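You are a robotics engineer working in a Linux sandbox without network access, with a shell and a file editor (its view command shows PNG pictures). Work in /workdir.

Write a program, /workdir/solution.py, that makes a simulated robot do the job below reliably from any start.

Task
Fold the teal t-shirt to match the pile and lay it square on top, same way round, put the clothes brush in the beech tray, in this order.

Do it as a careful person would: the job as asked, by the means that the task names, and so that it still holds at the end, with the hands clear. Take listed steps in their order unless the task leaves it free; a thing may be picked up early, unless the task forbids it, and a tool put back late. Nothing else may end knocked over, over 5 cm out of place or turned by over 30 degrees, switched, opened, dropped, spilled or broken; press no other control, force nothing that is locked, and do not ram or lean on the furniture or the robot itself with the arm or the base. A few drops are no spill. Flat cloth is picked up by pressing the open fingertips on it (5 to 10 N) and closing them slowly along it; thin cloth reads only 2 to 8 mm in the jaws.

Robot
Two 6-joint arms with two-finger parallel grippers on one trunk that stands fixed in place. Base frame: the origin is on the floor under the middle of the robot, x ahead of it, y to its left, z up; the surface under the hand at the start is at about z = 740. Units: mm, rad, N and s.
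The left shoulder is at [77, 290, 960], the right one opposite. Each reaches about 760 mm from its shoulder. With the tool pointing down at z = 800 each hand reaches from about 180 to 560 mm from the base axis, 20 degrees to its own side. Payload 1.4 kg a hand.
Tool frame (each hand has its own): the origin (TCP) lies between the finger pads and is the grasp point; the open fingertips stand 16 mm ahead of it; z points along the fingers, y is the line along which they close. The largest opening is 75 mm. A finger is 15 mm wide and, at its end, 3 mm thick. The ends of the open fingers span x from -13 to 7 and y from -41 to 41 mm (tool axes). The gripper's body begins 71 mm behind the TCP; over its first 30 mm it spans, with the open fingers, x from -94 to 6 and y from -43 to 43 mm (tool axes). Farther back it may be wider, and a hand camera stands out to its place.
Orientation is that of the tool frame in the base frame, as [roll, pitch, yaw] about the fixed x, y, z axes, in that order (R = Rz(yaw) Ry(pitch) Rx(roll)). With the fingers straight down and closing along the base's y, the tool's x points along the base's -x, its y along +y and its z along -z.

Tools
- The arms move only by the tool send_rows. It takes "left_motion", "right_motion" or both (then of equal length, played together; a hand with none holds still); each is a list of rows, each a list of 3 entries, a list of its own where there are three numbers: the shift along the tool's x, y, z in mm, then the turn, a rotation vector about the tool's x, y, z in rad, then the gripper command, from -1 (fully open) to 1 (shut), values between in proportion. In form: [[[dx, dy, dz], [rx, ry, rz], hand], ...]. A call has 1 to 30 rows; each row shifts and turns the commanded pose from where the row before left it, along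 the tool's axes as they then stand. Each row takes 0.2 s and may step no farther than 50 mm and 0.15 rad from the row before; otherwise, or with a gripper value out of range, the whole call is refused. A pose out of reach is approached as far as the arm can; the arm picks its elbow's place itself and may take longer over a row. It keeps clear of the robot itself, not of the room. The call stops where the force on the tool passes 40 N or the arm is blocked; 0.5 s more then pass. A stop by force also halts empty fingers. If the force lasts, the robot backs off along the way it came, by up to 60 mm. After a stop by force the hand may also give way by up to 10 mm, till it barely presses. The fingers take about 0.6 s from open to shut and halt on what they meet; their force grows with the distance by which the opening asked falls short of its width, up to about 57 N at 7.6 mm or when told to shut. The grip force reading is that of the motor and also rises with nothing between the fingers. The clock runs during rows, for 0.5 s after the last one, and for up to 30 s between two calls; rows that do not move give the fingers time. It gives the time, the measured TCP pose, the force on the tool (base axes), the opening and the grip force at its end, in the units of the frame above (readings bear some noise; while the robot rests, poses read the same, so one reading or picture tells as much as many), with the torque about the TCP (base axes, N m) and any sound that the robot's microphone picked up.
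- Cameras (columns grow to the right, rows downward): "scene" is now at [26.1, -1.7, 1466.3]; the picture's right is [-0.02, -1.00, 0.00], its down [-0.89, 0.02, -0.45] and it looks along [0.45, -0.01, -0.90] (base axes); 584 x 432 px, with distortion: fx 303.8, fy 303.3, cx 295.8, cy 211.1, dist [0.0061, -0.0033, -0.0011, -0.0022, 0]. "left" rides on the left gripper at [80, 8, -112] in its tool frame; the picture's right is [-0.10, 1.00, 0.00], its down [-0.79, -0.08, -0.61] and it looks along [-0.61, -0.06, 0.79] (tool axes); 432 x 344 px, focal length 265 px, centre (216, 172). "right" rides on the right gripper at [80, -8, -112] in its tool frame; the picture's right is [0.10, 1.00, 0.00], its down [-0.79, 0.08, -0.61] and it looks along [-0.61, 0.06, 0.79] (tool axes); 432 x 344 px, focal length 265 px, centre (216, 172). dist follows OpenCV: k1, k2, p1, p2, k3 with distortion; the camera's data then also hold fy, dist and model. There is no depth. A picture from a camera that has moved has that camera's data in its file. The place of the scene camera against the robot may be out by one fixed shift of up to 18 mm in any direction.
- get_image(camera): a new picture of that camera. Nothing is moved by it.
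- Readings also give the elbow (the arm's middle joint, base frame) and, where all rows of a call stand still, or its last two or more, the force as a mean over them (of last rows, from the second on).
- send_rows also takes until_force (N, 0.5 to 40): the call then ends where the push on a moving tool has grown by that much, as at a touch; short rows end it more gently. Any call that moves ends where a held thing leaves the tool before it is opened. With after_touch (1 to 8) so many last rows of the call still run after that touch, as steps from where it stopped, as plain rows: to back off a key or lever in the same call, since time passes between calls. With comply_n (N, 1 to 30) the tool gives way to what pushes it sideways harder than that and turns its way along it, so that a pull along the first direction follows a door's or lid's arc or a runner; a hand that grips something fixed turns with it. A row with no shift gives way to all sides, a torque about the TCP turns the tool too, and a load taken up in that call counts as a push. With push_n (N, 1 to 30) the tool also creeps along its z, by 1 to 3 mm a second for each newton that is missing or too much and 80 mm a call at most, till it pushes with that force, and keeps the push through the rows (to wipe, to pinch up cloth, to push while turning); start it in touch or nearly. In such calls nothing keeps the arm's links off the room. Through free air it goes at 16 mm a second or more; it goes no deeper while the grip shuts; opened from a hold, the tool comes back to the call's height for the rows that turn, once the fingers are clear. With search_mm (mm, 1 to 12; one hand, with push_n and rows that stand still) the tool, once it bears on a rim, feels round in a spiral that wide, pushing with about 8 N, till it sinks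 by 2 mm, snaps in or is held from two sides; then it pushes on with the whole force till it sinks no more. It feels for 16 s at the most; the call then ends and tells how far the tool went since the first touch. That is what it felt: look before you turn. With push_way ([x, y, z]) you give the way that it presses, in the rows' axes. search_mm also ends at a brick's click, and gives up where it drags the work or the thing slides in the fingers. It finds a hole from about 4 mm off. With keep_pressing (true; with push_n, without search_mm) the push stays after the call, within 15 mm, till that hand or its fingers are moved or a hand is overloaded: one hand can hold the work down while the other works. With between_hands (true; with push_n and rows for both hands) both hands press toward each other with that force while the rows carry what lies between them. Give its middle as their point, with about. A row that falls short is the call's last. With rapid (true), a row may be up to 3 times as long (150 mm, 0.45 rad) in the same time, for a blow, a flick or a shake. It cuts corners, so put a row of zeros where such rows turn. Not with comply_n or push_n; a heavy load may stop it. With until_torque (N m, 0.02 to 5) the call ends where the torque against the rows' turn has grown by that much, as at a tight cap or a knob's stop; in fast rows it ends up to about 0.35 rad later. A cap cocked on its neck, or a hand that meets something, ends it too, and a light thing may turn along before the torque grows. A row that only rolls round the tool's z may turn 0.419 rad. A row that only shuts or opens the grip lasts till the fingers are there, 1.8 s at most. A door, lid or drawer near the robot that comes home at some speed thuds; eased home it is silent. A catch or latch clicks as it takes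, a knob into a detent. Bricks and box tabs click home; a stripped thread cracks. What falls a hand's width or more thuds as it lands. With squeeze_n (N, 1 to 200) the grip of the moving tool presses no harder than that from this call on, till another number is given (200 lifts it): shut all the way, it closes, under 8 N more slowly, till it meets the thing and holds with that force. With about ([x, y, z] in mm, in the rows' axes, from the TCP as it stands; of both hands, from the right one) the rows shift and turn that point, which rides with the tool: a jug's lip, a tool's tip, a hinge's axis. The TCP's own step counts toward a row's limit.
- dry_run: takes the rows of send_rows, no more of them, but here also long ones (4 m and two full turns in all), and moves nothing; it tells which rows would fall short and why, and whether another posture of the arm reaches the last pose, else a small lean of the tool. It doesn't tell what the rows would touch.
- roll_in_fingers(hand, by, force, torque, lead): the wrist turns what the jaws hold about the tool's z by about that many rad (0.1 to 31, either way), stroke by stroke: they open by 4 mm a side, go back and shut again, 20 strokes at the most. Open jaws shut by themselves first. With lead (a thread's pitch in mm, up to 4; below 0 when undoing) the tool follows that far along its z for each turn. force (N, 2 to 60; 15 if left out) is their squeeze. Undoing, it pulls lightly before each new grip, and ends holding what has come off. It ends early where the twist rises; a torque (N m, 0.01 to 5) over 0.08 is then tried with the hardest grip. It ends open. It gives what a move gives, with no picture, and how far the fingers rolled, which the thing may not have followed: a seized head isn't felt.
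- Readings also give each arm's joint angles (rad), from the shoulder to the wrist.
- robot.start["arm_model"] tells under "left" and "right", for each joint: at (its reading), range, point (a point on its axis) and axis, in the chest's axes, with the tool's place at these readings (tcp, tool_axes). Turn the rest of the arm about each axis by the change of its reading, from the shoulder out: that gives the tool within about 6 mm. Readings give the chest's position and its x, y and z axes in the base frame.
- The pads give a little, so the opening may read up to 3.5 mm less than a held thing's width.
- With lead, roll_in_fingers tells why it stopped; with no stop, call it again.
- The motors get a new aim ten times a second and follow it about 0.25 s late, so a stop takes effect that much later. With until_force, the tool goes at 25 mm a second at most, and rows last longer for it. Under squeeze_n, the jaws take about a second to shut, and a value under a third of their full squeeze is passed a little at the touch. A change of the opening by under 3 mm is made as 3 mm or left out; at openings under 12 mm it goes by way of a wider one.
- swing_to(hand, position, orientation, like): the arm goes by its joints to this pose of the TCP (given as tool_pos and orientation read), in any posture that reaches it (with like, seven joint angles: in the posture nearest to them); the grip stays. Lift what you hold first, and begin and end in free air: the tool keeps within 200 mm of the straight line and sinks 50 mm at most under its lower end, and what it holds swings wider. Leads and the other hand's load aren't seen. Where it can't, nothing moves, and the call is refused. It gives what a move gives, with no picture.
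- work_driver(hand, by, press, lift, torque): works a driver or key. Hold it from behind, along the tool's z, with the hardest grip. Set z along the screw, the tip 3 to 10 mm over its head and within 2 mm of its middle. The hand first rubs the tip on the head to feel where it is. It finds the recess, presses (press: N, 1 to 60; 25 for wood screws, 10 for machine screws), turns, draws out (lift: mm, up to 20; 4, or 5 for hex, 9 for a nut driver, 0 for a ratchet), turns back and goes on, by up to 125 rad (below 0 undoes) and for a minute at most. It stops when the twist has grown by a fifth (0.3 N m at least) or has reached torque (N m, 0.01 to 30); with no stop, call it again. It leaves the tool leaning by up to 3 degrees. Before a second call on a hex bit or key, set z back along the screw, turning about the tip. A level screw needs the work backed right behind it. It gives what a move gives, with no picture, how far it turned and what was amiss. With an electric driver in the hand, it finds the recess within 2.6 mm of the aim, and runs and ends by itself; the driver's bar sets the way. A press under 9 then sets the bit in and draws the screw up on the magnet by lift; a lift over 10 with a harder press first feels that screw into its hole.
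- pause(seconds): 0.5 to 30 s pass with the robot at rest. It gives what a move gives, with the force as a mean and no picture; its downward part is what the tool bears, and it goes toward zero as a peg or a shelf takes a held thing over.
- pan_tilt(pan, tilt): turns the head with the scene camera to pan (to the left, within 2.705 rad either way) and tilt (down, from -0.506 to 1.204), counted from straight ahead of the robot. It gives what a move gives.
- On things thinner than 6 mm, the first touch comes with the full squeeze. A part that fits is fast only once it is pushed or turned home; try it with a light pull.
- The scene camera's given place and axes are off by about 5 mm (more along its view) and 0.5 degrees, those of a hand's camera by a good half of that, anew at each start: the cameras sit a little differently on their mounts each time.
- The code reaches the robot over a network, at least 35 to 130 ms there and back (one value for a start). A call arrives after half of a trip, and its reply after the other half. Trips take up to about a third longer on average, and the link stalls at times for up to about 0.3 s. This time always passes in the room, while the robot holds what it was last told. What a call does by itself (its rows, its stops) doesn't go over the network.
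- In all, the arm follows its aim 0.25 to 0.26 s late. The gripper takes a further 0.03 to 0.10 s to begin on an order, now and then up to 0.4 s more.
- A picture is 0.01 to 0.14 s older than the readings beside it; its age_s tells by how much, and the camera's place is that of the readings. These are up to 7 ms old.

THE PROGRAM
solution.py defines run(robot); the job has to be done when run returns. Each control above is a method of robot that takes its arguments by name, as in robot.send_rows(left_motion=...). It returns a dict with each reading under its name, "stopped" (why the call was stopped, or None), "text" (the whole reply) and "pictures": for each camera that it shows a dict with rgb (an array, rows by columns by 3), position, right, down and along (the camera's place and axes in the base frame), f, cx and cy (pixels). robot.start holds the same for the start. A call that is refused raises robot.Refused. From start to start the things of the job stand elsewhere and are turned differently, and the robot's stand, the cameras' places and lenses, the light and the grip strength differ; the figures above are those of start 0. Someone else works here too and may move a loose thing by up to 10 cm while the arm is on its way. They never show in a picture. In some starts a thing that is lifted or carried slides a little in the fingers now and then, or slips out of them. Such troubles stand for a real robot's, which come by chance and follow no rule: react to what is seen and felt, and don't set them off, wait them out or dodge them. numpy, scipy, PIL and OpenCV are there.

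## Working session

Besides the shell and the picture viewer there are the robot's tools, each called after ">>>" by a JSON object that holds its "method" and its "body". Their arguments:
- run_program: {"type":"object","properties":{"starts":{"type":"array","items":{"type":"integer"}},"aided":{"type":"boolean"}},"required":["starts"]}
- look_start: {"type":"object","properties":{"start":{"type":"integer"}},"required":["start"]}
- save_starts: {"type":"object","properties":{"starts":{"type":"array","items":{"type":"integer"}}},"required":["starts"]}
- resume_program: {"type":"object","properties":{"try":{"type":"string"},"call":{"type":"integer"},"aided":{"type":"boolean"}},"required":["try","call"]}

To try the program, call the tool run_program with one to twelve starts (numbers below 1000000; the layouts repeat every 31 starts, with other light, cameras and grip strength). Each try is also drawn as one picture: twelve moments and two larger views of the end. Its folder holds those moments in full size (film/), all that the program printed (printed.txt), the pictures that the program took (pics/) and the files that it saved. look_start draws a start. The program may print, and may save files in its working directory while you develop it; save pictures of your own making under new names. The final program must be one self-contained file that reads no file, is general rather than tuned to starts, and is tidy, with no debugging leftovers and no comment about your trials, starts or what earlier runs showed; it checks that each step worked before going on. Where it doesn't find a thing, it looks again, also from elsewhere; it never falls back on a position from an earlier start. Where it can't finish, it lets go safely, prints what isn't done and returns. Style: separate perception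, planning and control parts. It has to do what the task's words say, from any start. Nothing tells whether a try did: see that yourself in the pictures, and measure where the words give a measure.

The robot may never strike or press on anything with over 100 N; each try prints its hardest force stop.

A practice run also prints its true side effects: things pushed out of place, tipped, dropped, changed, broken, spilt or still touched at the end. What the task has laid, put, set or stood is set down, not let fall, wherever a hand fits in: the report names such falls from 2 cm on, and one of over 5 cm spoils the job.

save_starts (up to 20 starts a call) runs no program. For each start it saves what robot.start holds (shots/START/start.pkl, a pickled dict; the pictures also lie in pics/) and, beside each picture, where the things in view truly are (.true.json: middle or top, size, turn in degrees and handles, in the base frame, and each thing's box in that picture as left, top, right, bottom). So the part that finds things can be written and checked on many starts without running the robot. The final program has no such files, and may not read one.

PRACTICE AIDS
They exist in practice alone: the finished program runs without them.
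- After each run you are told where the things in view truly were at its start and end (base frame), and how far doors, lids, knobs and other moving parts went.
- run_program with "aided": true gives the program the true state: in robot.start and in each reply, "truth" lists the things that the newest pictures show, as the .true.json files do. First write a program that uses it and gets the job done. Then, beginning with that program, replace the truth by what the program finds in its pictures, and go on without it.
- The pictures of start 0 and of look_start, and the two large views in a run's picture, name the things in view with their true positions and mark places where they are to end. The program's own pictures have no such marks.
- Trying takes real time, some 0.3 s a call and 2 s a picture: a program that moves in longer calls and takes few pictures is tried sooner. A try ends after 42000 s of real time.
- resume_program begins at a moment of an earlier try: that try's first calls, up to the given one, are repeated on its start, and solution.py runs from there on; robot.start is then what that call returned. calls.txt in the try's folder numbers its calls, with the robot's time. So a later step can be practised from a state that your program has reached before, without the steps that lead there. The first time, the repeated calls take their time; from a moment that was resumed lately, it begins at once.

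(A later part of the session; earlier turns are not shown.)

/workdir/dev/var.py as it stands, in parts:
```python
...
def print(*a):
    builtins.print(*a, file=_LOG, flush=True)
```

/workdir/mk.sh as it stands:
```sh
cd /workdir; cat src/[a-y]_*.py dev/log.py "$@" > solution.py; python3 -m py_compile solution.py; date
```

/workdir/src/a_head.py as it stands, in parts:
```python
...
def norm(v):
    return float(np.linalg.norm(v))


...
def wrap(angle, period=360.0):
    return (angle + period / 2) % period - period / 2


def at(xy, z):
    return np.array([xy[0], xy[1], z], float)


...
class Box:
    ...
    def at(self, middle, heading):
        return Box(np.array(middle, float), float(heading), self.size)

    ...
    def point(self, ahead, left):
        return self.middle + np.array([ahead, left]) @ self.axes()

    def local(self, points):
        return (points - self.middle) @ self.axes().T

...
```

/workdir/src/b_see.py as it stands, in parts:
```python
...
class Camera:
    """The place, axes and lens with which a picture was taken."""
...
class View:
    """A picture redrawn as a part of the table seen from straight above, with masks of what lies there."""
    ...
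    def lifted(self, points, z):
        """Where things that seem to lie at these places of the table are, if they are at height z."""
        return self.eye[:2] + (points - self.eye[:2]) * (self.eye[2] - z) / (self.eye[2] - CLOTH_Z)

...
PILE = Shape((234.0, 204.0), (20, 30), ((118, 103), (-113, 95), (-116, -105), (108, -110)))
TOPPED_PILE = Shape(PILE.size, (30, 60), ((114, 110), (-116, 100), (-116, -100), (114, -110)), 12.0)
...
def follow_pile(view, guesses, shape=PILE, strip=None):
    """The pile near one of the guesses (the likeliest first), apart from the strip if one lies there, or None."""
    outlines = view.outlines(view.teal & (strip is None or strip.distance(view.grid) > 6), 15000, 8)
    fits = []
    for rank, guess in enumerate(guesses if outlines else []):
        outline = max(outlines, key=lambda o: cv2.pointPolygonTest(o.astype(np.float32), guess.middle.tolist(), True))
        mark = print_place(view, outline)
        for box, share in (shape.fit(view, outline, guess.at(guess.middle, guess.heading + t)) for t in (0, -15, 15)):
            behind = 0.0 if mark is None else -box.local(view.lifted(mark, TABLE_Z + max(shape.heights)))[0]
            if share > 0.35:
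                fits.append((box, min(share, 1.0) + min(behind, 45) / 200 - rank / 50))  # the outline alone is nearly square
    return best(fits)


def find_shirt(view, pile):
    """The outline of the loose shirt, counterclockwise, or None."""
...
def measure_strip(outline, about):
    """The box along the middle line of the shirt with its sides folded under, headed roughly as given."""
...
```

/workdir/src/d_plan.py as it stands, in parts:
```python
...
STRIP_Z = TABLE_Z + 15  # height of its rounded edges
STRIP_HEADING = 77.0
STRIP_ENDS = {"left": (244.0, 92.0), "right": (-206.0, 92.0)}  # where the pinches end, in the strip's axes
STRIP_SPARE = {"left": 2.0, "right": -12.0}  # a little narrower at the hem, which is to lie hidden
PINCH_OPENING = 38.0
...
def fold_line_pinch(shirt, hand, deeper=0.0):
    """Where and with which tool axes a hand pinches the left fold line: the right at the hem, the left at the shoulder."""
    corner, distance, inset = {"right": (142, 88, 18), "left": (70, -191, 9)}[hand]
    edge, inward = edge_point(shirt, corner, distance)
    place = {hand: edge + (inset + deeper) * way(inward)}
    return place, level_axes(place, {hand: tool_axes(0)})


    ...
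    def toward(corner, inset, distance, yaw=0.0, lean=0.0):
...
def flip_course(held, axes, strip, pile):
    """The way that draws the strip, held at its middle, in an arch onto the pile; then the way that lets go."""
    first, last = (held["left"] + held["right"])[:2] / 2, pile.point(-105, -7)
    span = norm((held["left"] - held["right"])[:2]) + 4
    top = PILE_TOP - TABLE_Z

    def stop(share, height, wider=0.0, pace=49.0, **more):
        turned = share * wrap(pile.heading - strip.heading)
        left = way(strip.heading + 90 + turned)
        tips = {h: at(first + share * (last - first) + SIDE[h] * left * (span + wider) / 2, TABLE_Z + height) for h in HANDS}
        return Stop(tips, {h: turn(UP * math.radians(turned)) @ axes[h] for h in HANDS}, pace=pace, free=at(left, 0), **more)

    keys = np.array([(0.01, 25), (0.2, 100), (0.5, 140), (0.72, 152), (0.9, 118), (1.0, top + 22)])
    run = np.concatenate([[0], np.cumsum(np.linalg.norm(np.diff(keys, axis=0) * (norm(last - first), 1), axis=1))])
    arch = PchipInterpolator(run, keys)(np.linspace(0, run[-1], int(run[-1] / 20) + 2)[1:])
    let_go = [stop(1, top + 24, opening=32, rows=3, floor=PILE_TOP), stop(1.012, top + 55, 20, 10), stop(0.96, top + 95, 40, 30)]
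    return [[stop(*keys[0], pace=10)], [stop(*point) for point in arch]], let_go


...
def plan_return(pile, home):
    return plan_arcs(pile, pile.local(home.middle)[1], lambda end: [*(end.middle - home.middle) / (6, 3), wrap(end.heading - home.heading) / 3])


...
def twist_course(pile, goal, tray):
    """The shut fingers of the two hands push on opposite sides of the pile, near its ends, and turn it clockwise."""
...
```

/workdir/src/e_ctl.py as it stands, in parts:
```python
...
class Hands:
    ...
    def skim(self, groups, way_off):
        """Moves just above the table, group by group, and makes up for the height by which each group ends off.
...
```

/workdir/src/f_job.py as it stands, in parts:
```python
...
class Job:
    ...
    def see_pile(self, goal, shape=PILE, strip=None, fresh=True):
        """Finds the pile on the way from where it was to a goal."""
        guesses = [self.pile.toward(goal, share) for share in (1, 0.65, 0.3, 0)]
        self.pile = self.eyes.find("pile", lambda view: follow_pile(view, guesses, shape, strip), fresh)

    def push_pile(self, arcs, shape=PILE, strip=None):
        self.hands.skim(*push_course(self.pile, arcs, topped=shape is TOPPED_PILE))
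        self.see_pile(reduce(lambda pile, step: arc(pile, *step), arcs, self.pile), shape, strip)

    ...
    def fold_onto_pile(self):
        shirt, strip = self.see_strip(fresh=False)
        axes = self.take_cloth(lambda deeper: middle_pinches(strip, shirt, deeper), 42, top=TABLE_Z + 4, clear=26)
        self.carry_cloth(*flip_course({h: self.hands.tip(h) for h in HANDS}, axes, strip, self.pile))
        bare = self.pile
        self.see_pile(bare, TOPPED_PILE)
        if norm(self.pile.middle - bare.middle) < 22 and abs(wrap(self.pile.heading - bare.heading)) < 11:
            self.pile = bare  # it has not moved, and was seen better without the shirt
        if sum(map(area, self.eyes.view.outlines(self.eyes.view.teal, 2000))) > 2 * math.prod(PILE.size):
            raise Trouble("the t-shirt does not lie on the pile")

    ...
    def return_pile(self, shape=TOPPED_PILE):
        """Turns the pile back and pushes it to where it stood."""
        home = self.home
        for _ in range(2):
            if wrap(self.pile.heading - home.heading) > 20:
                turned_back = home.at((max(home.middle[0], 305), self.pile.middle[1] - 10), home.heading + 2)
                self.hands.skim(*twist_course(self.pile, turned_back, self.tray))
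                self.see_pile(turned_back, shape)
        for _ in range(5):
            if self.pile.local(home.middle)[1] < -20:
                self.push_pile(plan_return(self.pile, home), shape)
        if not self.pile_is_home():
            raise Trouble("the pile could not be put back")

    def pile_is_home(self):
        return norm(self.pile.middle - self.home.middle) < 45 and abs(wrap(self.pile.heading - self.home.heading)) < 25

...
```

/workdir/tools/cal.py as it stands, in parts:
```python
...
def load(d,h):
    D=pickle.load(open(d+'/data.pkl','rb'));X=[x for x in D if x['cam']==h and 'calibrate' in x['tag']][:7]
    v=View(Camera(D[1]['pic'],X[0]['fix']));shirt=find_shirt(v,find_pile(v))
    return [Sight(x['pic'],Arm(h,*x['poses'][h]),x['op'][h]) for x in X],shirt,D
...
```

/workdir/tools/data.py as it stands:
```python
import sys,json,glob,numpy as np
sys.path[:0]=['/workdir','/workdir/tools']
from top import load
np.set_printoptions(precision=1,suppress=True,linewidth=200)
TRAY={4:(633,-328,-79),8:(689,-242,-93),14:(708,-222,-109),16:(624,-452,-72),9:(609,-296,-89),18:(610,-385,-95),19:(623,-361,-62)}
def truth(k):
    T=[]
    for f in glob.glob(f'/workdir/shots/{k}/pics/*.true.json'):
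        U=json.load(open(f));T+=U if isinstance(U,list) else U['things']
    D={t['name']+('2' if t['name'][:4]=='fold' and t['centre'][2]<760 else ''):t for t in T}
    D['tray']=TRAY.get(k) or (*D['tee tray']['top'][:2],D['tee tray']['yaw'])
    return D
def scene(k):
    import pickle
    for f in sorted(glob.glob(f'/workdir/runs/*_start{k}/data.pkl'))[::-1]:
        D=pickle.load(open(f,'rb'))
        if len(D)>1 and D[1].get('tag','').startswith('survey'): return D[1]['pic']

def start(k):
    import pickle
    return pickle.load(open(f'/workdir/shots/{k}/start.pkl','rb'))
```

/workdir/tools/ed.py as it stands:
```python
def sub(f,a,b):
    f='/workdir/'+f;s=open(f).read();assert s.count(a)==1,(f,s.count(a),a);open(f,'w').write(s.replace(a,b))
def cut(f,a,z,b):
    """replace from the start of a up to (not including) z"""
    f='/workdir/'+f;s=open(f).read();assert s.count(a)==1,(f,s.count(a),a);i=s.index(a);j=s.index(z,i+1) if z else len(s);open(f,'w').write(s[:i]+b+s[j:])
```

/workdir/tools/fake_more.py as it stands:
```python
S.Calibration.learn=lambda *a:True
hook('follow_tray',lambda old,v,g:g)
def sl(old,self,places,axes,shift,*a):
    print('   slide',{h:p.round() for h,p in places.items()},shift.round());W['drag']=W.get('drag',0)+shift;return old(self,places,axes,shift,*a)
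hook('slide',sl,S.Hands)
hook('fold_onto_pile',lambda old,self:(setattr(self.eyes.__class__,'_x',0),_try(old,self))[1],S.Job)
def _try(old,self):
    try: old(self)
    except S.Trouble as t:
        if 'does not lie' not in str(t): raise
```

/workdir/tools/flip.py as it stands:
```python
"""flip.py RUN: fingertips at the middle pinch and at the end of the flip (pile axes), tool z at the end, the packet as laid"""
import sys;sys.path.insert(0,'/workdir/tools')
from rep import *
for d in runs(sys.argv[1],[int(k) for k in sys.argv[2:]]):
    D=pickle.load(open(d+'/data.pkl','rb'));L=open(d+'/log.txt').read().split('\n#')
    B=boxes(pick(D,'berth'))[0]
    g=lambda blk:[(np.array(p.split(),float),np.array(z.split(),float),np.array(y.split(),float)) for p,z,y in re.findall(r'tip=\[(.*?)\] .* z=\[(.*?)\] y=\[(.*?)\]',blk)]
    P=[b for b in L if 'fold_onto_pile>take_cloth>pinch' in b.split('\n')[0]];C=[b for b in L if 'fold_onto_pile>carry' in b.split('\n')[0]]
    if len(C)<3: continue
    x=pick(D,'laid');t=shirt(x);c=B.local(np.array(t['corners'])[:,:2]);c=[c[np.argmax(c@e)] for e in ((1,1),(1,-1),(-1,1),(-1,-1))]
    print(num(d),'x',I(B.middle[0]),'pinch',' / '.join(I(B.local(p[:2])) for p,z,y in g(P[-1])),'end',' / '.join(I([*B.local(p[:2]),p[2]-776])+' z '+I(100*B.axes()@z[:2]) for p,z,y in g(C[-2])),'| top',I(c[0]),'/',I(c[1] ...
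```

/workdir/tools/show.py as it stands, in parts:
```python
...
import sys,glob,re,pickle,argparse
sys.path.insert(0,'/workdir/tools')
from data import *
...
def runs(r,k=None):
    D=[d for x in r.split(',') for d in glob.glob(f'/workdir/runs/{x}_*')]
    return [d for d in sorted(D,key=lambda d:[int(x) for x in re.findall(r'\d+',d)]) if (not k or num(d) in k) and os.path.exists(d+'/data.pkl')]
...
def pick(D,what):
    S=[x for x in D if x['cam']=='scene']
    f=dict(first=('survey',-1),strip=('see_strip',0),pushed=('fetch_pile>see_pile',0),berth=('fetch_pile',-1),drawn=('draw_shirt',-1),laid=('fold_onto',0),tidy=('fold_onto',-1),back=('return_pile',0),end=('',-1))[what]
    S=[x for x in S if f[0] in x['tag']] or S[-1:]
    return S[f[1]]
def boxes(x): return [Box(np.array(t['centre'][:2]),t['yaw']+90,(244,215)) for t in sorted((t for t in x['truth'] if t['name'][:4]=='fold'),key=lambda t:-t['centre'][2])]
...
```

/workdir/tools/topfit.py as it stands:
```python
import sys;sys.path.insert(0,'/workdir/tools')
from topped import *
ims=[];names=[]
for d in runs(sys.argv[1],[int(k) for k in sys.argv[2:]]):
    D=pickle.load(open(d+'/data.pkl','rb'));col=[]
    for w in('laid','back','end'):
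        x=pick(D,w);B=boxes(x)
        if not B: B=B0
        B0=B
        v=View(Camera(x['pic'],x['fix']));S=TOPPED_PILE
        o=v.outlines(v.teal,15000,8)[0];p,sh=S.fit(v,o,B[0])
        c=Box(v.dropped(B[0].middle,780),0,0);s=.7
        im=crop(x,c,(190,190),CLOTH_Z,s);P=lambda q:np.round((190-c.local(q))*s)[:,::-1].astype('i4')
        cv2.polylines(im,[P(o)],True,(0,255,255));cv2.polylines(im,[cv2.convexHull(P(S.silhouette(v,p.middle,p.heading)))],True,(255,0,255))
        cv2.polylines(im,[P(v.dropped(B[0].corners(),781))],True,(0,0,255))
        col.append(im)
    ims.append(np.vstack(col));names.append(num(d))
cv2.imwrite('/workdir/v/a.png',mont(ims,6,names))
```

```bash
cd /workdir && python3 - <<'E'
import sys;sys.path.insert(0,'/workdir/tools')
from ed import *
sub('src/d_plan.py','''STRIP_ENDS = {"left": (244.0, 92.0), "right": (-206.0, 92.0)}''','''STRIP_ENDS = {"left": (244.0, 88.0), "right": (-206.0, 88.0)}''')
sub('src/d_plan.py','''STRIP_SPARE = {"left": 2.0, "right": -12.0}  # a little narrower at the hem, which is to lie hidden''','''STRIP_SPARE = {"left": -17.0, "right": -21.0}  # its ends spread when it is drawn onto the pile''')
sub('src/d_plan.py','''{"right": (142, 88, 18), "left": (70, -191, 9)}''','''{"right": (142, 92, 18), "left": (70, -197, 9)}''')
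sub('src/d_plan.py','turned = share * wrap(pile.heading - strip.heading)\n','turned = share * (wrap(pile.heading - strip.heading) - 2.5)  # the right edge trails\n')
sub('src/d_plan.py','(0.72, 152), (0.9, 118), (1.0, top + 22)','(0.72, 152), (0.84, 144), (0.94, 110), (1.0, top + 22)')
cut('src/f_job.py','        if norm(self.pile.middle - bare.middle) < 22','        if sum(map(area','''        if norm(self.pile.middle - bare.middle) < 40 and abs(wrap(self.pile.heading - bare.heading)) < 18:
            self.pile = bare  # it has not moved, and was seen better without the shirt
''')
cut('src/f_job.py','        home = self.home\n','        if not self.pile_is_home():','''        goal = self.home.at(self.home.point(-6, 0), self.home.heading + 4)  # the pushes shear the pile a little
        for _ in range(2):
            if wrap(self.pile.heading - goal.heading) > 20:
                turned_back = goal.at((max(goal.middle[0], 305), self.pile.middle[1] - 10), goal.heading)
                self.hands.skim(*twist_course(self.pile, turned_back, self.tray))
                self.see_pile(turned_back, shape)
        for _ in range(5):
            if self.pile.local(goal.middle)[1] < -20 and abs(wrap(self.pile.heading - goal.heading)) < 45:
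                self.push_pile(plan_return(self.pile, goal), shape)
''')
E
sh mk.sh; cat > /tmp/t.py <<'E'
import sys;sys.path.insert(0,'/workdir/tools')
from show import *
E={}
for d in runs('039,040,041'):
    D=pickle.load(open(d+'/data.pkl','rb'));S=[x for x in D if x['cam']=='scene' and x['fix'] is not None]
    for a,x in zip(S,S[1:]):
        if 'see_pile' not in x['tag'] or not boxes(a) or not boxes(x): continue
        v=View(Camera(x['pic'],x['fix']));A,B=boxes(a)[0],boxes(x)[0];top='fetch' not in x['tag']
        strip=None
        if not top:
            o=find_shirt(View(Camera(pick(D,'strip')['pic'],x['fix'])),boxes(pick(D,'strip'))[0]);strip=measure_strip(v.lifted(o,STRIP_Z),77)
        G=B.at(B.middle+(8,-8),B.heading+7)
        out=[]
        for gs in ([A.toward(G,s) for s in(1,.65,.3,0)],[A.toward(G,s) for s in(0,.3,.65,1)]):
            p=follow_pile(v,gs,TOPPED_PILE if top else PILE,strip)
            e=np.array([*B.local(p.middle),wrap(p.heading-B.heading)]) if p else np.full(3,99.);out.append(e)
        if np.abs(out).max()>14: print(d[-12:],x['n'],x['tag'],*out)
        else: E.setdefault(x['tag'],[]).append(out[0])
for k in E: print(k,len(E[k]),np.mean(E[k],0),np.std(E[k],0))
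E
time OMP_NUM_THREADS=1 python3 /tmp/t.py
```

```text
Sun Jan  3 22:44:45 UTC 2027
   NOTE measure_strip Box(np.array([443., 184]), 77.1, (469, 209))
   NOTE measure_strip Box(np.array([443., 184]), 77.1, (469, 209))
   NOTE measure_strip Box(np.array([437., 196]), 74.8, (469, 188))
   NOTE measure_strip Box(np.array([437., 196]), 74.8, (469, 188))
s/039_start2 90 fold_onto_pile>see_pile [-0.8 14.5  3.4] [-0.8 14.5  3.4]
   NOTE measure_strip Box(np.array([437., 173]), 75.5, (476, 191))
   NOTE measure_strip Box(np.array([437., 173]), 75.5, (476, 191))
   NOTE measure_strip Box(np.array([439., 184]), 75.1, (475, 198))
   NOTE measure_strip Box(np.array([439., 184]), 75.1, (475, 198))
   NOTE measure_strip Box(np.array([443., 192]), 76.6, (473, 201))
   NOTE measure_strip Box(np.array([443., 192]), 76.6, (473, 201))
   NOTE measure_strip Box(np.array([437., 192]), 76.7, (472, 192))
   NOTE measure_strip Box(np.array([437., 192]), 76.7, (472, 192))
   NOTE measure_strip Box(np.array([432., 179]), 77.0, (474, 202))
   NOTE measure_strip Box(np.array([432., 179]), 77.0, (474, 202))
   NOTE measure_strip Box(np.array([432., 179]), 77.0, (474, 202))
   NOTE measure_strip Box(np.array([432., 179]), 77.0, (474, 202))
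   NOTE measure_strip Box(np.array([440., 180]), 76.3, (473, 194))
   NOTE measure_strip Box(np.array([440., 180]), 76.3, (473, 194))
   NOTE measure_strip Box(np.array([440., 189]), 76.0, (472, 203))
   NOTE measure_strip Box(np.array([440., 189]), 76.0, (472, 203))
   NOTE measure_strip Box(np.array([440., 189]), 76.0, (472, 203))
   NOTE measure_strip Box(np.array([439., 177]), 76.7, (478, 196))
   NOTE measure_strip Box(np.array([439., 177]), 76.7, (478, 196))
   NOTE measure_strip Box(np.array([435., 193]), 76.3, (471, 191))
   NOTE measure_strip Box(np.array([435., 193]), 76.3, (471, 191))
   NOTE measure_strip Box(np.array([439., 194]), 76.6, (470, 202))
   NOTE measure_strip Box(np.array([439., 194]), 76.6, (470, 202))
s/040_start0 80 fetch_pile>see_pile [ 1.6 -1.5 -1. ] [ 2.4 15.9 -0.6]
   NOTE measure_strip Box(np.array([435., 199]), 74.4, (476, 205))
   NOTE measure_strip Box(np.array([435., 199]), 74.4, (476, 205))
s/040_start2 93 fold_onto_pile>see_pile [-0.6 16.7  0.2] [-0.6 16.7  0.2]
s/040_start2 102 return_pile>see_pile [-7.3 16.9 -0.6] [-7.3 16.9 -0.6]
s/040_start2 115 return_pile>push_pile>see_pile [-2.1 16.6  1.7] [-2.  16.7  1.7]
   NOTE measure_strip Box(np.array([434., 196]), 75.9, (470, 202))
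   NOTE measure_strip Box(np.array([434., 196]), 75.9, (470, 202))
   NOTE measure_strip Box(np.array([440., 182]), 75.7, (480, 202))
   NOTE measure_strip Box(np.array([440., 182]), 75.7, (480, 202))
s/040_start6 76 fetch_pile>see_pile [ 2.9 -2.4 -1.2] [ 4.  19.2 -1.5]
s/040_start6 86 fold_onto_pile>see_pile [18.7  3.   6.1] [18.7  3.   6.1]
   NOTE measure_strip Box(np.array([437., 192]), 75.6, (475, 200))
   NOTE measure_strip Box(np.array([437., 192]), 75.6, (475, 200))
   NOTE measure_strip Box(np.array([440., 199]), 75.6, (468, 205))
   NOTE measure_strip Box(np.array([440., 199]), 75.6, (468, 205))
   NOTE measure_strip Box(np.array([440., 199]), 75.6, (468, 205))
   NOTE measure_strip Box(np.array([440., 199]), 75.6, (468, 205))
   NOTE measure_strip Box(np.array([438., 195]), 75.5, (467, 205))
   NOTE measure_strip Box(np.array([438., 195]), 75.5, (467, 205))
s/040_start9 96 give_up>return_pile>see_pile [-10.2  14.5   1.3] [-10.4  14.7   1. ]
s/040_start9 109 give_up>return_pile>push_pile>see_pile [-17.8  15.4  -0.6] [-17.8  15.4  -0.7]
   NOTE measure_strip Box(np.array([430., 200]), 76.1, (478, 202))
   NOTE measure_strip Box(np.array([430., 200]), 76.1, (478, 202))
   NOTE measure_strip Box(np.array([432., 189]), 75.7, (476, 210))
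   NOTE measure_strip Box(np.array([432., 189]), 75.7, (476, 210))
   NOTE measure_strip Box(np.array([432., 189]), 75.7, (476, 210))
/040_start11 96 fold_onto_pile>see_pile [21.7 -2.7  3.4] [21.7 -2.7  3.4]
/040_start11 103 return_pile>see_pile [23.3 -1.7  4.6] [23.3 -1.7  4.6]
   NOTE measure_strip Box(np.array([436., 193]), 76.1, (474, 201))
   NOTE measure_strip Box(np.array([436., 193]), 76.1, (474, 201))
   NOTE measure_strip Box(np.array([436., 193]), 76.1, (474, 201))
/040_start15 87 fetch_pile>see_pile [ 2.9 -2.1 -0.7] [ 4.1 23.1 -0.5]
/040_start15 97 fold_onto_pile>see_pile [ 1.8 25.1  3.3] [ 1.8 25.1  3.3]
/040_start15 107 return_pile>see_pile [-5.2 18.7 -0.6] [-5.2 18.7 -0.6]
/040_start15 118 return_pile>push_pile>see_pile [-10.4  20.9   2.7] [-10.4  20.9   2.7]
   NOTE measure_strip Box(np.array([440., 199]), 76.4, (474, 199))
   NOTE measure_strip Box(np.array([440., 199]), 76.4, (474, 199))
   NOTE measure_strip Box(np.array([436., 189]), 76.1, (474, 222))
   NOTE measure_strip Box(np.array([436., 189]), 76.1, (474, 222))
   NOTE measure_strip Box(np.array([433., 191]), 76.1, (473, 211))
   NOTE measure_strip Box(np.array([433., 191]), 76.1, (473, 211))
   NOTE measure_strip Box(np.array([433., 191]), 76.1, (473, 211))
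   NOTE measure_strip Box(np.array([434., 188]), 76.3, (476, 202))
   NOTE measure_strip Box(np.array([434., 188]), 76.3, (476, 202))
   NOTE measure_strip Box(np.array([437., 195]), 76.0, (476, 202))
   NOTE measure_strip Box(np.array([437., 195]), 76.0, (476, 202))
   NOTE measure_strip Box(np.array([437., 192]), 77.6, (473, 210))
   NOTE measure_strip Box(np.array([437., 192]), 77.6, (473, 210))
   NOTE measure_strip Box(np.array([438., 183]), 75.6, (479, 204))
   NOTE measure_strip Box(np.array([438., 183]), 75.6, (479, 204))
   NOTE measure_strip Box(np.array([437., 191]), 77.5, (480, 211))
   NOTE measure_strip Box(np.array([437., 191]), 77.5, (480, 211))
   NOTE measure_strip Box(np.array([437., 198]), 75.9, (472, 204))
   NOTE measure_strip Box(np.array([437., 198]), 75.9, (472, 204))
   NOTE measure_strip Box(np.array([432., 198]), 77.2, (476, 206))
   NOTE measure_strip Box(np.array([432., 198]), 77.2, (476, 206))
   NOTE measure_strip Box(np.array([436., 188]), 77.2, (475, 214))
   NOTE measure_strip Box(np.array([436., 188]), 77.2, (475, 214))
   NOTE measure_strip Box(np.array([438., 195]), 77.4, (477, 209))
   NOTE measure_strip Box(np.array([438., 195]), 77.4, (477, 209))
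   NOTE measure_strip Box(np.array([435., 195]), 76.0, (474, 207))
   NOTE measure_strip Box(np.array([435., 195]), 76.0, (474, 207))
   NOTE measure_strip Box(np.array([437., 192]), 77.4, (474, 200))
   NOTE measure_strip Box(np.array([437., 192]), 77.4, (474, 200))
   NOTE measure_strip Box(np.array([439., 188]), 75.9, (473, 226))
   NOTE measure_strip Box(np.array([439., 188]), 75.9, (473, 226))
/041_start19 132 return_pile>push_pile>see_pile [  8.8 -22.3   0.9] [  11.8 -112.6   96.2]
/041_start19 137 return_pile>push_pile>see_pile [  9.9 -22.7  -0.7] [  9.9 -22.7  -0.7]
/041_start19 142 return_pile>push_pile>see_pile [  9.8 -23.1   0.3] [  9.8 -23.1   0.3]
/041_start19 147 return_pile>push_pile>see_pile [ 10.4 -23.1   0.5] [ 10.4 -23.1   0.5]
/041_start19 152 return_pile>push_pile>see_pile [ 10.3 -22.9   0.4] [ 10.3 -22.9   0.5]
/041_start19 153 give_up>see_pile [  9.7 -23.3  -0.3] [  9.7 -23.3  -0.3]
/041_start19 158 give_up>return_pile>push_pile>see_pile [  9.9 -23.4  -0.3] [  9.9 -23.4  -0.3]
/041_start19 163 give_up>return_pile>push_pile>see_pile [ 10.  -22.8   0.5] [ 10.  -22.8   0.5]
/041_start19 168 give_up>return_pile>push_pile>see_pile [  9.6 -23.4  -0. ] [  9.6 -23.4  -0. ]
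/041_start19 177 give_up>return_pile>push_pile>see_pile [  2.8 -18.3  -2.7] [ -0.2 -18.4  -6. ]
fetch_pile>push_pile>see_pile 35 [ 0.1 -0.9 -0.8] [1.3 1.5 0.5]
fetch_pile>berth_pile>see_pile 14 [ 1.9 -0.1 -1.3] [2.1 1.8 0.3]
fold_onto_pile>see_pile 29 [-1.4  2.3  0.6] [4.  6.2 1.5]
return_pile>see_pile 36 [-2.1  4.7  1.2] [4.  5.3 2.5]
return_pile>push_pile>see_pile 32 [-2.8  4.2  2.3] [4.9 4.7 2.6]
give_up>see_pile 3 [-2.   4.9 -0.4] [1.8 9.9 1.4]
give_up>return_pile>push_pile>see_pile 6 [-0.3 -4.3 -0.3] [1.7 6.6 1.2]
fetch_pile>see_pile 28 [ 2.   0.2 -1. ] [2.  1.9 0.8]
give_up>return_pile>see_pile 1 [-3.1 -9.1 -1.5] [0. 0. 0.]
real	1m41.916s
user	1m39.299s
sys	0m3.906s
```

```bash
cd /workdir && time (OMP_NUM_THREADS=1 python3 tools/fake.py 0 16 | grep -E "!!|Error|File|Stopped|== end" | cut -c1-200)
```

```text
   !! strain fold_onto_pile>carry_cloth 0.04 {} {'left': [242.0, -257.0, 800.0], 'right': [415.0, -305.0, 800.0]}
   !! PLATE fold_onto_pile>carry_cloth left 7 [ 243. -253.  796.]
== end 0 243.6 cpu 5
   !! strain fold_onto_pile>carry_cloth 0.04 {} {'left': [242.0, -266.0, 800.0], 'right': [415.0, -314.0, 800.0]}
   !! PLATE fold_onto_pile>carry_cloth left 7 [ 242. -263.  796.]
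   !! strain fold_onto_pile>carry_cloth 0.03 {} {'left': [242.0, -266.0, 802.0], 'right': [415.0, -314.0, 802.0]}
   !! PLATE fold_onto_pile>carry_cloth left 6 [ 241. -264.  793.]
== end 16 258.8 cpu 5
real	0m10.144s
user	0m9.976s
sys	0m0.234s
```

```bash
cd /workdir && python3 - <<'E'
import sys;sys.path.insert(0,'/workdir/tools')
from ed import *
sub('src/b_see.py','min(share, 1.0) + min(behind, 45) / 200 - rank / 50','share + min(behind, 45) / 200 - rank / 200')
E
sh mk.sh; sed -i "s/runs('039,040,041')/runs('040,041',[0,6,15,12,19,3])/; s/if np.abs(out).max()>14/if np.abs(out[0]-out[1]).max()>5 or abs(out[0][2])>10/" /tmp/t.py; OMP_NUM_THREADS=1 python3 /tmp/t.py | grep -v NOTE; cp /tmp/t.py tools/follow.py
```

```text
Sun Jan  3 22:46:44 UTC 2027
/041_start19 132 return_pile>push_pile>see_pile [  11.8 -112.6   96.2] [  11.8 -112.6   96.2]
fetch_pile>push_pile>see_pile 9 [ 0.2 -1.1 -0.8] [1.2 2.4 0.8]
fetch_pile>see_pile 10 [ 2.4 -0.4 -1.1] [1.3 1.7 0.5]
fold_onto_pile>see_pile 9 [2.  2.  1.5] [ 6.7 10.1  2.3]
return_pile>see_pile 12 [-0.8  4.6  1.1] [5.2 7.2 3.7]
return_pile>push_pile>see_pile 11 [ 2.6 -4.2  1.9] [ 8.  15.   3.1]
give_up>see_pile 2 [  3.7 -16.1  -1. ] [6.  7.2 0.7]
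give_up>return_pile>see_pile 1 [-3.1 -9.1 -1.5] [0. 0. 0.]
give_up>return_pile>push_pile>see_pile 9 [  3.4 -13.8  -0.8] [4.9 7.5 0.9]
```

>>> {"method": "run_program", "body": {"starts": [1,2,11,19,3,12,0,4,13,14,16,18], "aided": true}}

```text
start 1: the program ran to its end; ended at 309 s after 154 calls; force stops 0; side effects: none; picture: runs/042_start1/film.png
truly, at the start (base frame, mm): teal t-shirt middle [438.0, 56.0, 747.0], its own corners (two of the hem, then the upper outer ends) [[274.0, 217.0, 742.0], [256.0, -67.0, 742.0], [472.0, -183.0, 742.0], [550.0, 281.0, 742.0]], the middle of its top edge [627.0, 27.0, 746.0], 67% lying open; clothes brush middle [266.0, 273.0, 756.0], turned -1.0 degrees; tee tray top [575.0, -381.0, 745.0], turned -78.0 degrees; folded teal t-shirt middle [311.0, -351.0, 771.0], turned -85.0 degrees; folded teal t-shirt middle [312.0, -344.0, 750.0], turned -88.0 degrees; beech tray middle [575.0, -381.0, 752.0], turned -78.0 degrees
truly, at the end (base frame, mm): teal t-shirt middle [312.0, -337.0, 793.0], its own corners (two of the hem, then the upper outer ends) [[413.0, -331.0, 793.0], [417.0, -386.0, 789.0], [343.0, -273.0, 791.0], [373.0, -390.0, 800.0]], the middle of its top edge [437.0, -330.0, 783.0], 28% lying open; clothes brush middle [581.0, -391.0, 761.0], turned 14.0 degrees; tee tray top [575.0, -381.0, 745.0], turned -78.0 degrees; folded teal t-shirt middle [327.0, -342.0, 771.0], turned -85.0 degrees; folded teal t-shirt middle [335.0, -336.0, 750.0], turned -85.0 degrees; wheel knob middle [420.0, 530.0, 749.0], turned -90.0 degrees; beech tray middle [575.0, -381.0, 752.0], turned -78.0 degrees; yellow slider middle [422.0, 602.0, 757.0], turned -102.0 degrees

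start 2: the program ran to its end; ended at 290 s after 142 calls; force stops 0; side effects: none; picture: runs/042_start2/film.png
truly, at the start (base frame, mm): teal t-shirt middle [422.0, 66.0, 747.0], its own corners (two of the hem, then the upper outer ends) [[260.0, 229.0, 742.0], [238.0, -55.0, 742.0], [453.0, -174.0, 742.0], [537.0, 290.0, 742.0]], the middle of its top edge [611.0, 35.0, 746.0], 67% lying open; clothes brush middle [289.0, 319.0, 756.0], turned -147.0 degrees; tee tray top [524.0, -376.0, 745.0], turned -88.0 degrees; folded teal t-shirt middle [313.0, -376.0, 771.0], turned -87.0 degrees; folded teal t-shirt middle [311.0, -371.0, 750.0], turned -90.0 degrees; beech tray middle [524.0, -376.0, 752.0], turned -88.0 degrees
truly, at the end (base frame, mm): teal t-shirt middle [319.0, -382.0, 793.0], its own corners (two of the hem, then the upper outer ends) [[425.0, -343.0, 786.0], [420.0, -438.0, 788.0], [358.0, -323.0, 792.0], [377.0, -441.0, 801.0]], the middle of its top edge [445.0, -386.0, 778.0], 28% lying open; clothes brush middle [521.0, -388.0, 761.0], turned -178.0 degrees; tee tray top [524.0, -376.0, 745.0], turned -88.0 degrees; folded teal t-shirt middle [318.0, -372.0, 771.0], turned -86.0 degrees; folded teal t-shirt middle [330.0, -365.0, 750.0], turned -86.0 degrees; wheel knob middle [420.0, 530.0, 749.0], turned -90.0 degrees; beech tray middle [524.0, -376.0, 752.0], turned -88.0 degrees; yellow slider middle [422.0, 602.0, 757.0], turned -102.0 degrees

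start 11: the program ran to its end; ended at 280 s after 135 calls; force stops 0; side effects: none; picture: runs/042_start11/film.png
truly, at the start (base frame, mm): teal t-shirt middle [516.0, 96.0, 747.0], its own corners (two of the hem, then the upper outer ends) [[355.0, 260.0, 742.0], [332.0, -24.0, 742.0], [546.0, -144.0, 742.0], [632.0, 320.0, 742.0]], the middle of its top edge [705.0, 65.0, 746.0], 67% lying open; clothes brush middle [431.0, 441.0, 756.0], turned -138.0 degrees; tee tray top [664.0, -284.0, 745.0], turned -102.0 degrees; folded teal t-shirt middle [411.0, -302.0, 771.0], turned -91.0 degrees; folded teal t-shirt middle [408.0, -300.0, 750.0], turned -93.0 degrees
truly, at the end (base frame, mm): teal t-shirt middle [414.0, -307.0, 792.0], its own corners (two of the hem, then the upper outer ends) [[520.0, -269.0, 784.0], [526.0, -367.0, 778.0], [459.0, -270.0, 789.0], [471.0, -346.0, 792.0]], the middle of its top edge [532.0, -307.0, 774.0], 29% lying open; clothes brush middle [668.0, -291.0, 761.0], turned 164.0 degrees; tee tray top [664.0, -284.0, 745.0], turned -102.0 degrees; folded teal t-shirt middle [393.0, -303.0, 771.0], turned -91.0 degrees; folded teal t-shirt middle [424.0, -299.0, 750.0], turned -88.0 degrees

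start 19: the program ran to its end; ended at 286 s after 143 calls; force stops 0; side effects: none; picture: runs/042_start19/film.png
truly, at the start (base frame, mm): teal t-shirt middle [464.0, -69.0, 747.0], its own corners (two of the hem, then the upper outer ends) [[301.0, 93.0, 742.0], [281.0, -191.0, 742.0], [496.0, -308.0, 742.0], [577.0, 156.0, 742.0]], the middle of its top edge [653.0, -98.0, 746.0], 66% lying open; clothes brush middle [366.0, 276.0, 756.0], turned -103.0 degrees; folded teal t-shirt middle [362.0, -475.0, 771.0], turned -91.0 degrees; folded teal t-shirt middle [359.0, -473.0, 750.0], turned -94.0 degrees; beech tray middle [623.0, -361.0, 752.0], turned -62.0 degrees; wheel knob middle [470.0, 430.0, 749.0], turned -90.0 degrees
truly, at the end (base frame, mm): teal t-shirt middle [368.0, -471.0, 793.0], its own corners (two of the hem, then the upper outer ends) [[472.0, -444.0, 791.0], [458.0, -548.0, 788.0], [435.0, -455.0, 789.0], [422.0, -525.0, 801.0]], the middle of its top edge [495.0, -462.0, 783.0], 30% lying open; clothes brush middle [634.0, -372.0, 761.0], turned -141.0 degrees; tee tray top [623.0, -361.0, 745.0], turned -62.0 degrees; folded teal t-shirt middle [380.0, -469.0, 771.0], turned -89.0 degrees; folded teal t-shirt middle [386.0, -467.0, 750.0], turned -89.0 degrees; wheel knob middle [470.0, 430.0, 749.0], turned -90.0 degrees; yellow slider middle [472.0, 502.0, 757.0], turned -102.0 degrees

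start 3: the program ran to its end; ended at 261 s after 131 calls; force stops 0; side effects: none; picture: runs/042_start3/film.png
truly, at the start (base frame, mm): teal t-shirt middle [497.0, 57.0, 747.0], its own corners (two of the hem, then the upper outer ends) [[337.0, 222.0, 742.0], [312.0, -61.0, 742.0], [525.0, -183.0, 742.0], [614.0, 280.0, 742.0]], the middle of its top edge [686.0, 24.0, 746.0], 67% lying open; clothes brush middle [392.0, 383.0, 756.0], turned 70.0 degrees; tee tray top [750.0, -297.0, 745.0], turned -105.0 degrees; folded teal t-shirt middle [411.0, -357.0, 771.0], turned -89.0 degrees; folded teal t-shirt middle [408.0, -353.0, 750.0], turned -91.0 degrees
truly, at the end (base frame, mm): teal t-shirt middle [415.0, -350.0, 793.0], its own corners (two of the hem, then the upper outer ends) [[517.0, -319.0, 789.0], [507.0, -422.0, 789.0], [469.0, -312.0, 792.0], [478.0, -393.0, 794.0]], the middle of its top edge [541.0, -353.0, 781.0], 29% lying open; clothes brush middle [772.0, -296.0, 761.0], turned 167.0 degrees; tee tray top [750.0, -297.0, 745.0], turned -105.0 degrees; folded teal t-shirt middle [419.0, -350.0, 771.0], turned -87.0 degrees; folded teal t-shirt middle [423.0, -345.0, 750.0], turned -87.0 degrees; wheel knob middle [520.0, 530.0, 749.0], turned -90.0 degrees

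start 12: the program ran to its end; ended at 277 s after 135 calls; force stops 0; side effects: none; picture: runs/042_start12/film.png
truly, at the start (base frame, mm): teal t-shirt middle [434.0, 37.0, 747.0], its own corners (two of the hem, then the upper outer ends) [[270.0, 199.0, 742.0], [252.0, -86.0, 742.0], [468.0, -202.0, 743.0], [546.0, 262.0, 743.0]], the middle of its top edge [623.0, 9.0, 746.0], 67% lying open; clothes brush middle [429.0, 329.0, 756.0], turned 33.0 degrees; tee tray top [625.0, -296.0, 745.0], turned -76.0 degrees; folded teal t-shirt middle [361.0, -416.0, 771.0], turned -89.0 degrees; folded teal t-shirt middle [358.0, -412.0, 750.0], turned -91.0 degrees; beech tray middle [625.0, -296.0, 752.0], turned -76.0 degrees; wheel knob middle [470.0, 530.0, 749.0], turned -90.0 degrees
truly, at the end (base frame, mm): teal t-shirt middle [366.0, -412.0, 794.0], its own corners (two of the hem, then the upper outer ends) [[470.0, -388.0, 789.0], [462.0, -474.0, 789.0], [420.0, -371.0, 791.0], [428.0, -449.0, 793.0]], the middle of its top edge [489.0, -411.0, 783.0], 28% lying open; clothes brush middle [620.0, -289.0, 761.0], turned -168.0 degrees; tee tray top [625.0, -296.0, 745.0], turned -76.0 degrees; folded teal t-shirt middle [372.0, -408.0, 771.0], turned -87.0 degrees; folded teal t-shirt middle [383.0, -406.0, 750.0], turned -88.0 degrees; wheel knob middle [470.0, 530.0, 749.0], turned -90.0 degrees

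start 0: the program ran to its end; ended at 295 s after 146 calls; force stops 0; side effects: none; picture: runs/042_start0/film.png
truly, at the start (base frame, mm): teal t-shirt middle [384.0, 37.0, 747.0], its own corners (two of the hem, then the upper outer ends) [[220.0, 198.0, 742.0], [202.0, -86.0, 742.0], [418.0, -202.0, 743.0], [496.0, 262.0, 743.0]], the middle of its top edge [573.0, 9.0, 746.0], 67% lying open; clothes brush middle [303.0, 333.0, 756.0], turned 114.0 degrees; tee tray top [519.0, -367.0, 745.0], turned -95.0 degrees; folded teal t-shirt middle [306.0, -395.0, 771.0], turned -91.0 degrees; folded teal t-shirt middle [303.0, -392.0, 750.0], turned -93.0 degrees
truly, at the end (base frame, mm): teal t-shirt middle [307.0, -381.0, 794.0], its own corners (two of the hem, then the upper outer ends) [[413.0, -358.0, 788.0], [413.0, -442.0, 786.0], [360.0, -320.0, 791.0], [357.0, -441.0, 796.0]], the middle of its top edge [432.0, -381.0, 783.0], 27% lying open; clothes brush middle [520.0, -375.0, 761.0], turned -4.0 degrees; tee tray top [519.0, -367.0, 745.0], turned -95.0 degrees; folded teal t-shirt middle [318.0, -381.0, 771.0], turned -89.0 degrees; folded teal t-shirt middle [323.0, -380.0, 750.0], turned -89.0 degrees; beech tray middle [519.0, -367.0, 752.0], turned -95.0 degrees; wheel knob middle [420.0, 530.0, 749.0], turned -90.0 degrees; yellow slider middle [422.0, 602.0, 757.0], turned -102.0 degrees

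start 4: the program ran to its end; ended at 264 s after 131 calls; force stops 0; side effects: none; picture: runs/042_start4/film.png
truly, at the start (base frame, mm): teal t-shirt middle [450.0, 96.0, 747.0], its own corners (two of the hem, then the upper outer ends) [[286.0, 257.0, 742.0], [268.0, -27.0, 742.0], [484.0, -143.0, 742.0], [562.0, 321.0, 742.0]], the middle of its top edge [639.0, 68.0, 746.0], 67% lying open; clothes brush middle [423.0, 406.0, 756.0], turned -74.0 degrees; folded teal t-shirt middle [359.0, -341.0, 771.0], turned -90.0 degrees; folded teal t-shirt middle [356.0, -338.0, 750.0], turned -92.0 degrees
truly, at the end (base frame, mm): teal t-shirt middle [360.0, -337.0, 793.0], its own corners (two of the hem, then the upper outer ends) [[465.0, -318.0, 789.0], [454.0, -381.0, 792.0], [417.0, -284.0, 791.0], [411.0, -385.0, 797.0]], the middle of its top edge [482.0, -329.0, 783.0], 28% lying open; clothes brush middle [627.0, -320.0, 761.0], turned 12.0 degrees; tee tray top [633.0, -328.0, 745.0], turned -79.0 degrees; folded teal t-shirt middle [367.0, -339.0, 771.0], turned -87.0 degrees; folded teal t-shirt middle [377.0, -335.0, 750.0], turned -87.0 degrees; wheel knob middle [470.0, 580.0, 749.0], turned -90.0 degrees

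start 13: the program ran to its end; ended at 267 s after 133 calls; force stops 0; side effects: none; picture: runs/042_start13/film.png
truly, at the start (base frame, mm): teal t-shirt middle [429.0, 52.0, 747.0], its own corners (two of the hem, then the upper outer ends) [[267.0, 215.0, 742.0], [246.0, -69.0, 742.0], [461.0, -188.0, 742.0], [543.0, 277.0, 742.0]], the middle of its top edge [618.0, 22.0, 746.0], 67% lying open; clothes brush middle [400.0, 425.0, 756.0], turned -41.0 degrees; tee tray top [651.0, -310.0, 745.0], turned -110.0 degrees; folded teal t-shirt middle [361.0, -343.0, 771.0], turned -87.0 degrees; folded teal t-shirt middle [360.0, -338.0, 750.0], turned -90.0 degrees
truly, at the end (base frame, mm): teal t-shirt middle [353.0, -350.0, 793.0], its own corners (two of the hem, then the upper outer ends) [[456.0, -313.0, 787.0], [447.0, -400.0, 789.0], [401.0, -287.0, 791.0], [405.0, -414.0, 797.0]], the middle of its top edge [483.0, -367.0, 782.0], 28% lying open; clothes brush middle [661.0, -299.0, 761.0], turned -27.0 degrees; tee tray top [651.0, -310.0, 745.0], turned -110.0 degrees; folded teal t-shirt middle [359.0, -339.0, 771.0], turned -85.0 degrees; folded teal t-shirt middle [369.0, -333.0, 750.0], turned -85.0 degrees; wheel knob middle [470.0, 530.0, 749.0], turned -90.0 degrees

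start 14: the program ran to its end; ended at 264 s after 131 calls; force stops 0; side effects: clothes brush was let fall 3 cm into its place; picture: runs/042_start14/film.png
truly, at the start (base frame, mm): teal t-shirt middle [453.0, 79.0, 747.0], its own corners (two of the hem, then the upper outer ends) [[290.0, 241.0, 742.0], [270.0, -43.0, 742.0], [486.0, -160.0, 742.0], [566.0, 304.0, 742.0]], the middle of its top edge [642.0, 50.0, 746.0], 66% lying open; clothes brush middle [371.0, 373.0, 756.0], turned -37.0 degrees; folded teal t-shirt middle [361.0, -311.0, 771.0], turned -89.0 degrees; folded teal t-shirt middle [358.0, -307.0, 750.0], turned -91.0 degrees; wheel knob middle [470.0, 580.0, 749.0], turned -90.0 degrees
truly, at the end (base frame, mm): teal t-shirt middle [398.0, -319.0, 791.0], its own corners (two of the hem, then the upper outer ends) [[485.0, -274.0, 767.0], [494.0, -381.0, 767.0], [454.0, -277.0, 792.0], [468.0, -353.0, 791.0]], the middle of its top edge [515.0, -302.0, 762.0], 27% lying open; clothes brush middle [735.0, -214.0, 761.0], turned -20.0 degrees; tee tray top [708.0, -222.0, 745.0], turned -109.0 degrees; folded teal t-shirt middle [347.0, -314.0, 771.0], turned -92.0 degrees; folded teal t-shirt middle [410.0, -301.0, 750.0], turned -84.0 degrees
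The t-shirt lies on the pile, but not quite square.

start 16: the program ran to its end; ended at 312 s after 158 calls; force stops 0; side effects: none; picture: runs/042_start16/film.png
truly, at the start (base frame, mm): teal t-shirt middle [509.0, -53.0, 747.0], its own corners (two of the hem, then the upper outer ends) [[351.0, 114.0, 742.0], [322.0, -169.0, 742.0], [534.0, -293.0, 742.0], [629.0, 168.0, 742.0]], the middle of its top edge [697.0, -88.0, 746.0], 67% lying open; clothes brush middle [460.0, 302.0, 756.0], turned -80.0 degrees; wheel knob middle [470.0, 430.0, 749.0], turned -90.0 degrees; yellow slider middle [472.0, 502.0, 757.0], turned -102.0 degrees; red slider middle [472.0, 585.0, 757.0], turned -82.0 degrees; folded teal t-shirt middle [357.0, -476.0, 771.0], turned -87.0 degrees; stop peg middle [545.0, 530.0, 755.0], turned -90.0 degrees; folded teal t-shirt middle [356.0, -471.0, 750.0], turned -89.0 degrees; blue slider middle [472.0, 668.0, 757.0], turned -85.0 degrees; treat wheel middle [570.0, 630.0, 749.0], turned -90.0 degrees
truly, at the end (base frame, mm): teal t-shirt middle [365.0, -462.0, 794.0], its own corners (two of the hem, then the upper outer ends) [[467.0, -444.0, 791.0], [483.0, -498.0, 790.0], [388.0, -382.0, 791.0], [427.0, -521.0, 797.0]], the middle of its top edge [483.0, -451.0, 783.0], 26% lying open; clothes brush middle [620.0, -467.0, 761.0], turned -163.0 degrees; tee tray top [623.0, -452.0, 745.0], turned -72.0 degrees; folded teal t-shirt middle [367.0, -464.0, 771.0], turned -84.0 degrees; folded teal t-shirt middle [381.0, -459.0, 750.0], turned -85.0 degrees; wheel knob middle [470.0, 430.0, 749.0], turned -90.0 degrees; yellow slider middle [472.0, 502.0, 757.0], turned -102.0 degrees; stop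 peg middle [545.0, 530.0, 755.0], turned -90.0 degrees; red slider middle [472.0, 585.0, 757.0], turned -82.0 degrees

start 18: the program ran to its end; ended at 278 s after 139 calls; force stops 0; side effects: none; picture: runs/042_start18/film.png
truly, at the start (base frame, mm): teal t-shirt middle [384.0, -13.0, 747.0], its own corners (two of the hem, then the upper outer ends) [[220.0, 148.0, 742.0], [202.0, -136.0, 742.0], [418.0, -252.0, 743.0], [496.0, 212.0, 743.0]], the middle of its top edge [573.0, -41.0, 746.0], 67% lying open; clothes brush middle [454.0, 258.0, 756.0], turned 87.0 degrees; wheel knob middle [420.0, 480.0, 749.0], turned -90.0 degrees; folded teal t-shirt middle [305.0, -397.0, 771.0], turned -89.0 degrees; yellow slider middle [422.0, 552.0, 757.0], turned -102.0 degrees; folded teal t-shirt middle [302.0, -393.0, 750.0], turned -92.0 degrees; red slider middle [422.0, 635.0, 757.0], turned -82.0 degrees; stop peg middle [495.0, 580.0, 755.0], turned -90.0 degrees; blue slider middle [422.0, 718.0, 757.0], turned -85.0 degrees; beech tray middle [610.0, -385.0, 752.0], turned -95.0 degrees; treat wheel middle [520.0, 680.0, 749.0], turned -90.0 degrees
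truly, at the end (base frame, mm): teal t-shirt middle [307.0, -390.0, 794.0], its own corners (two of the hem, then the upper outer ends) [[412.0, -392.0, 794.0], [404.0, -451.0, 788.0], [352.0, -325.0, 791.0], [363.0, -445.0, 796.0]], the middle of its top edge [431.0, -385.0, 789.0], 27% lying open; clothes brush middle [610.0, -376.0, 761.0], turned 177.0 degrees; tee tray top [610.0, -385.0, 745.0], turned -95.0 degrees; folded teal t-shirt middle [319.0, -387.0, 771.0], turned -87.0 degrees; folded teal t-shirt middle [328.0, -383.0, 750.0], turned -87.0 degrees; wheel knob middle [420.0, 480.0, 749.0], turned -90.0 degrees; yellow slider middle [422.0, 552.0, 757.0], turned -102.0 degrees
```

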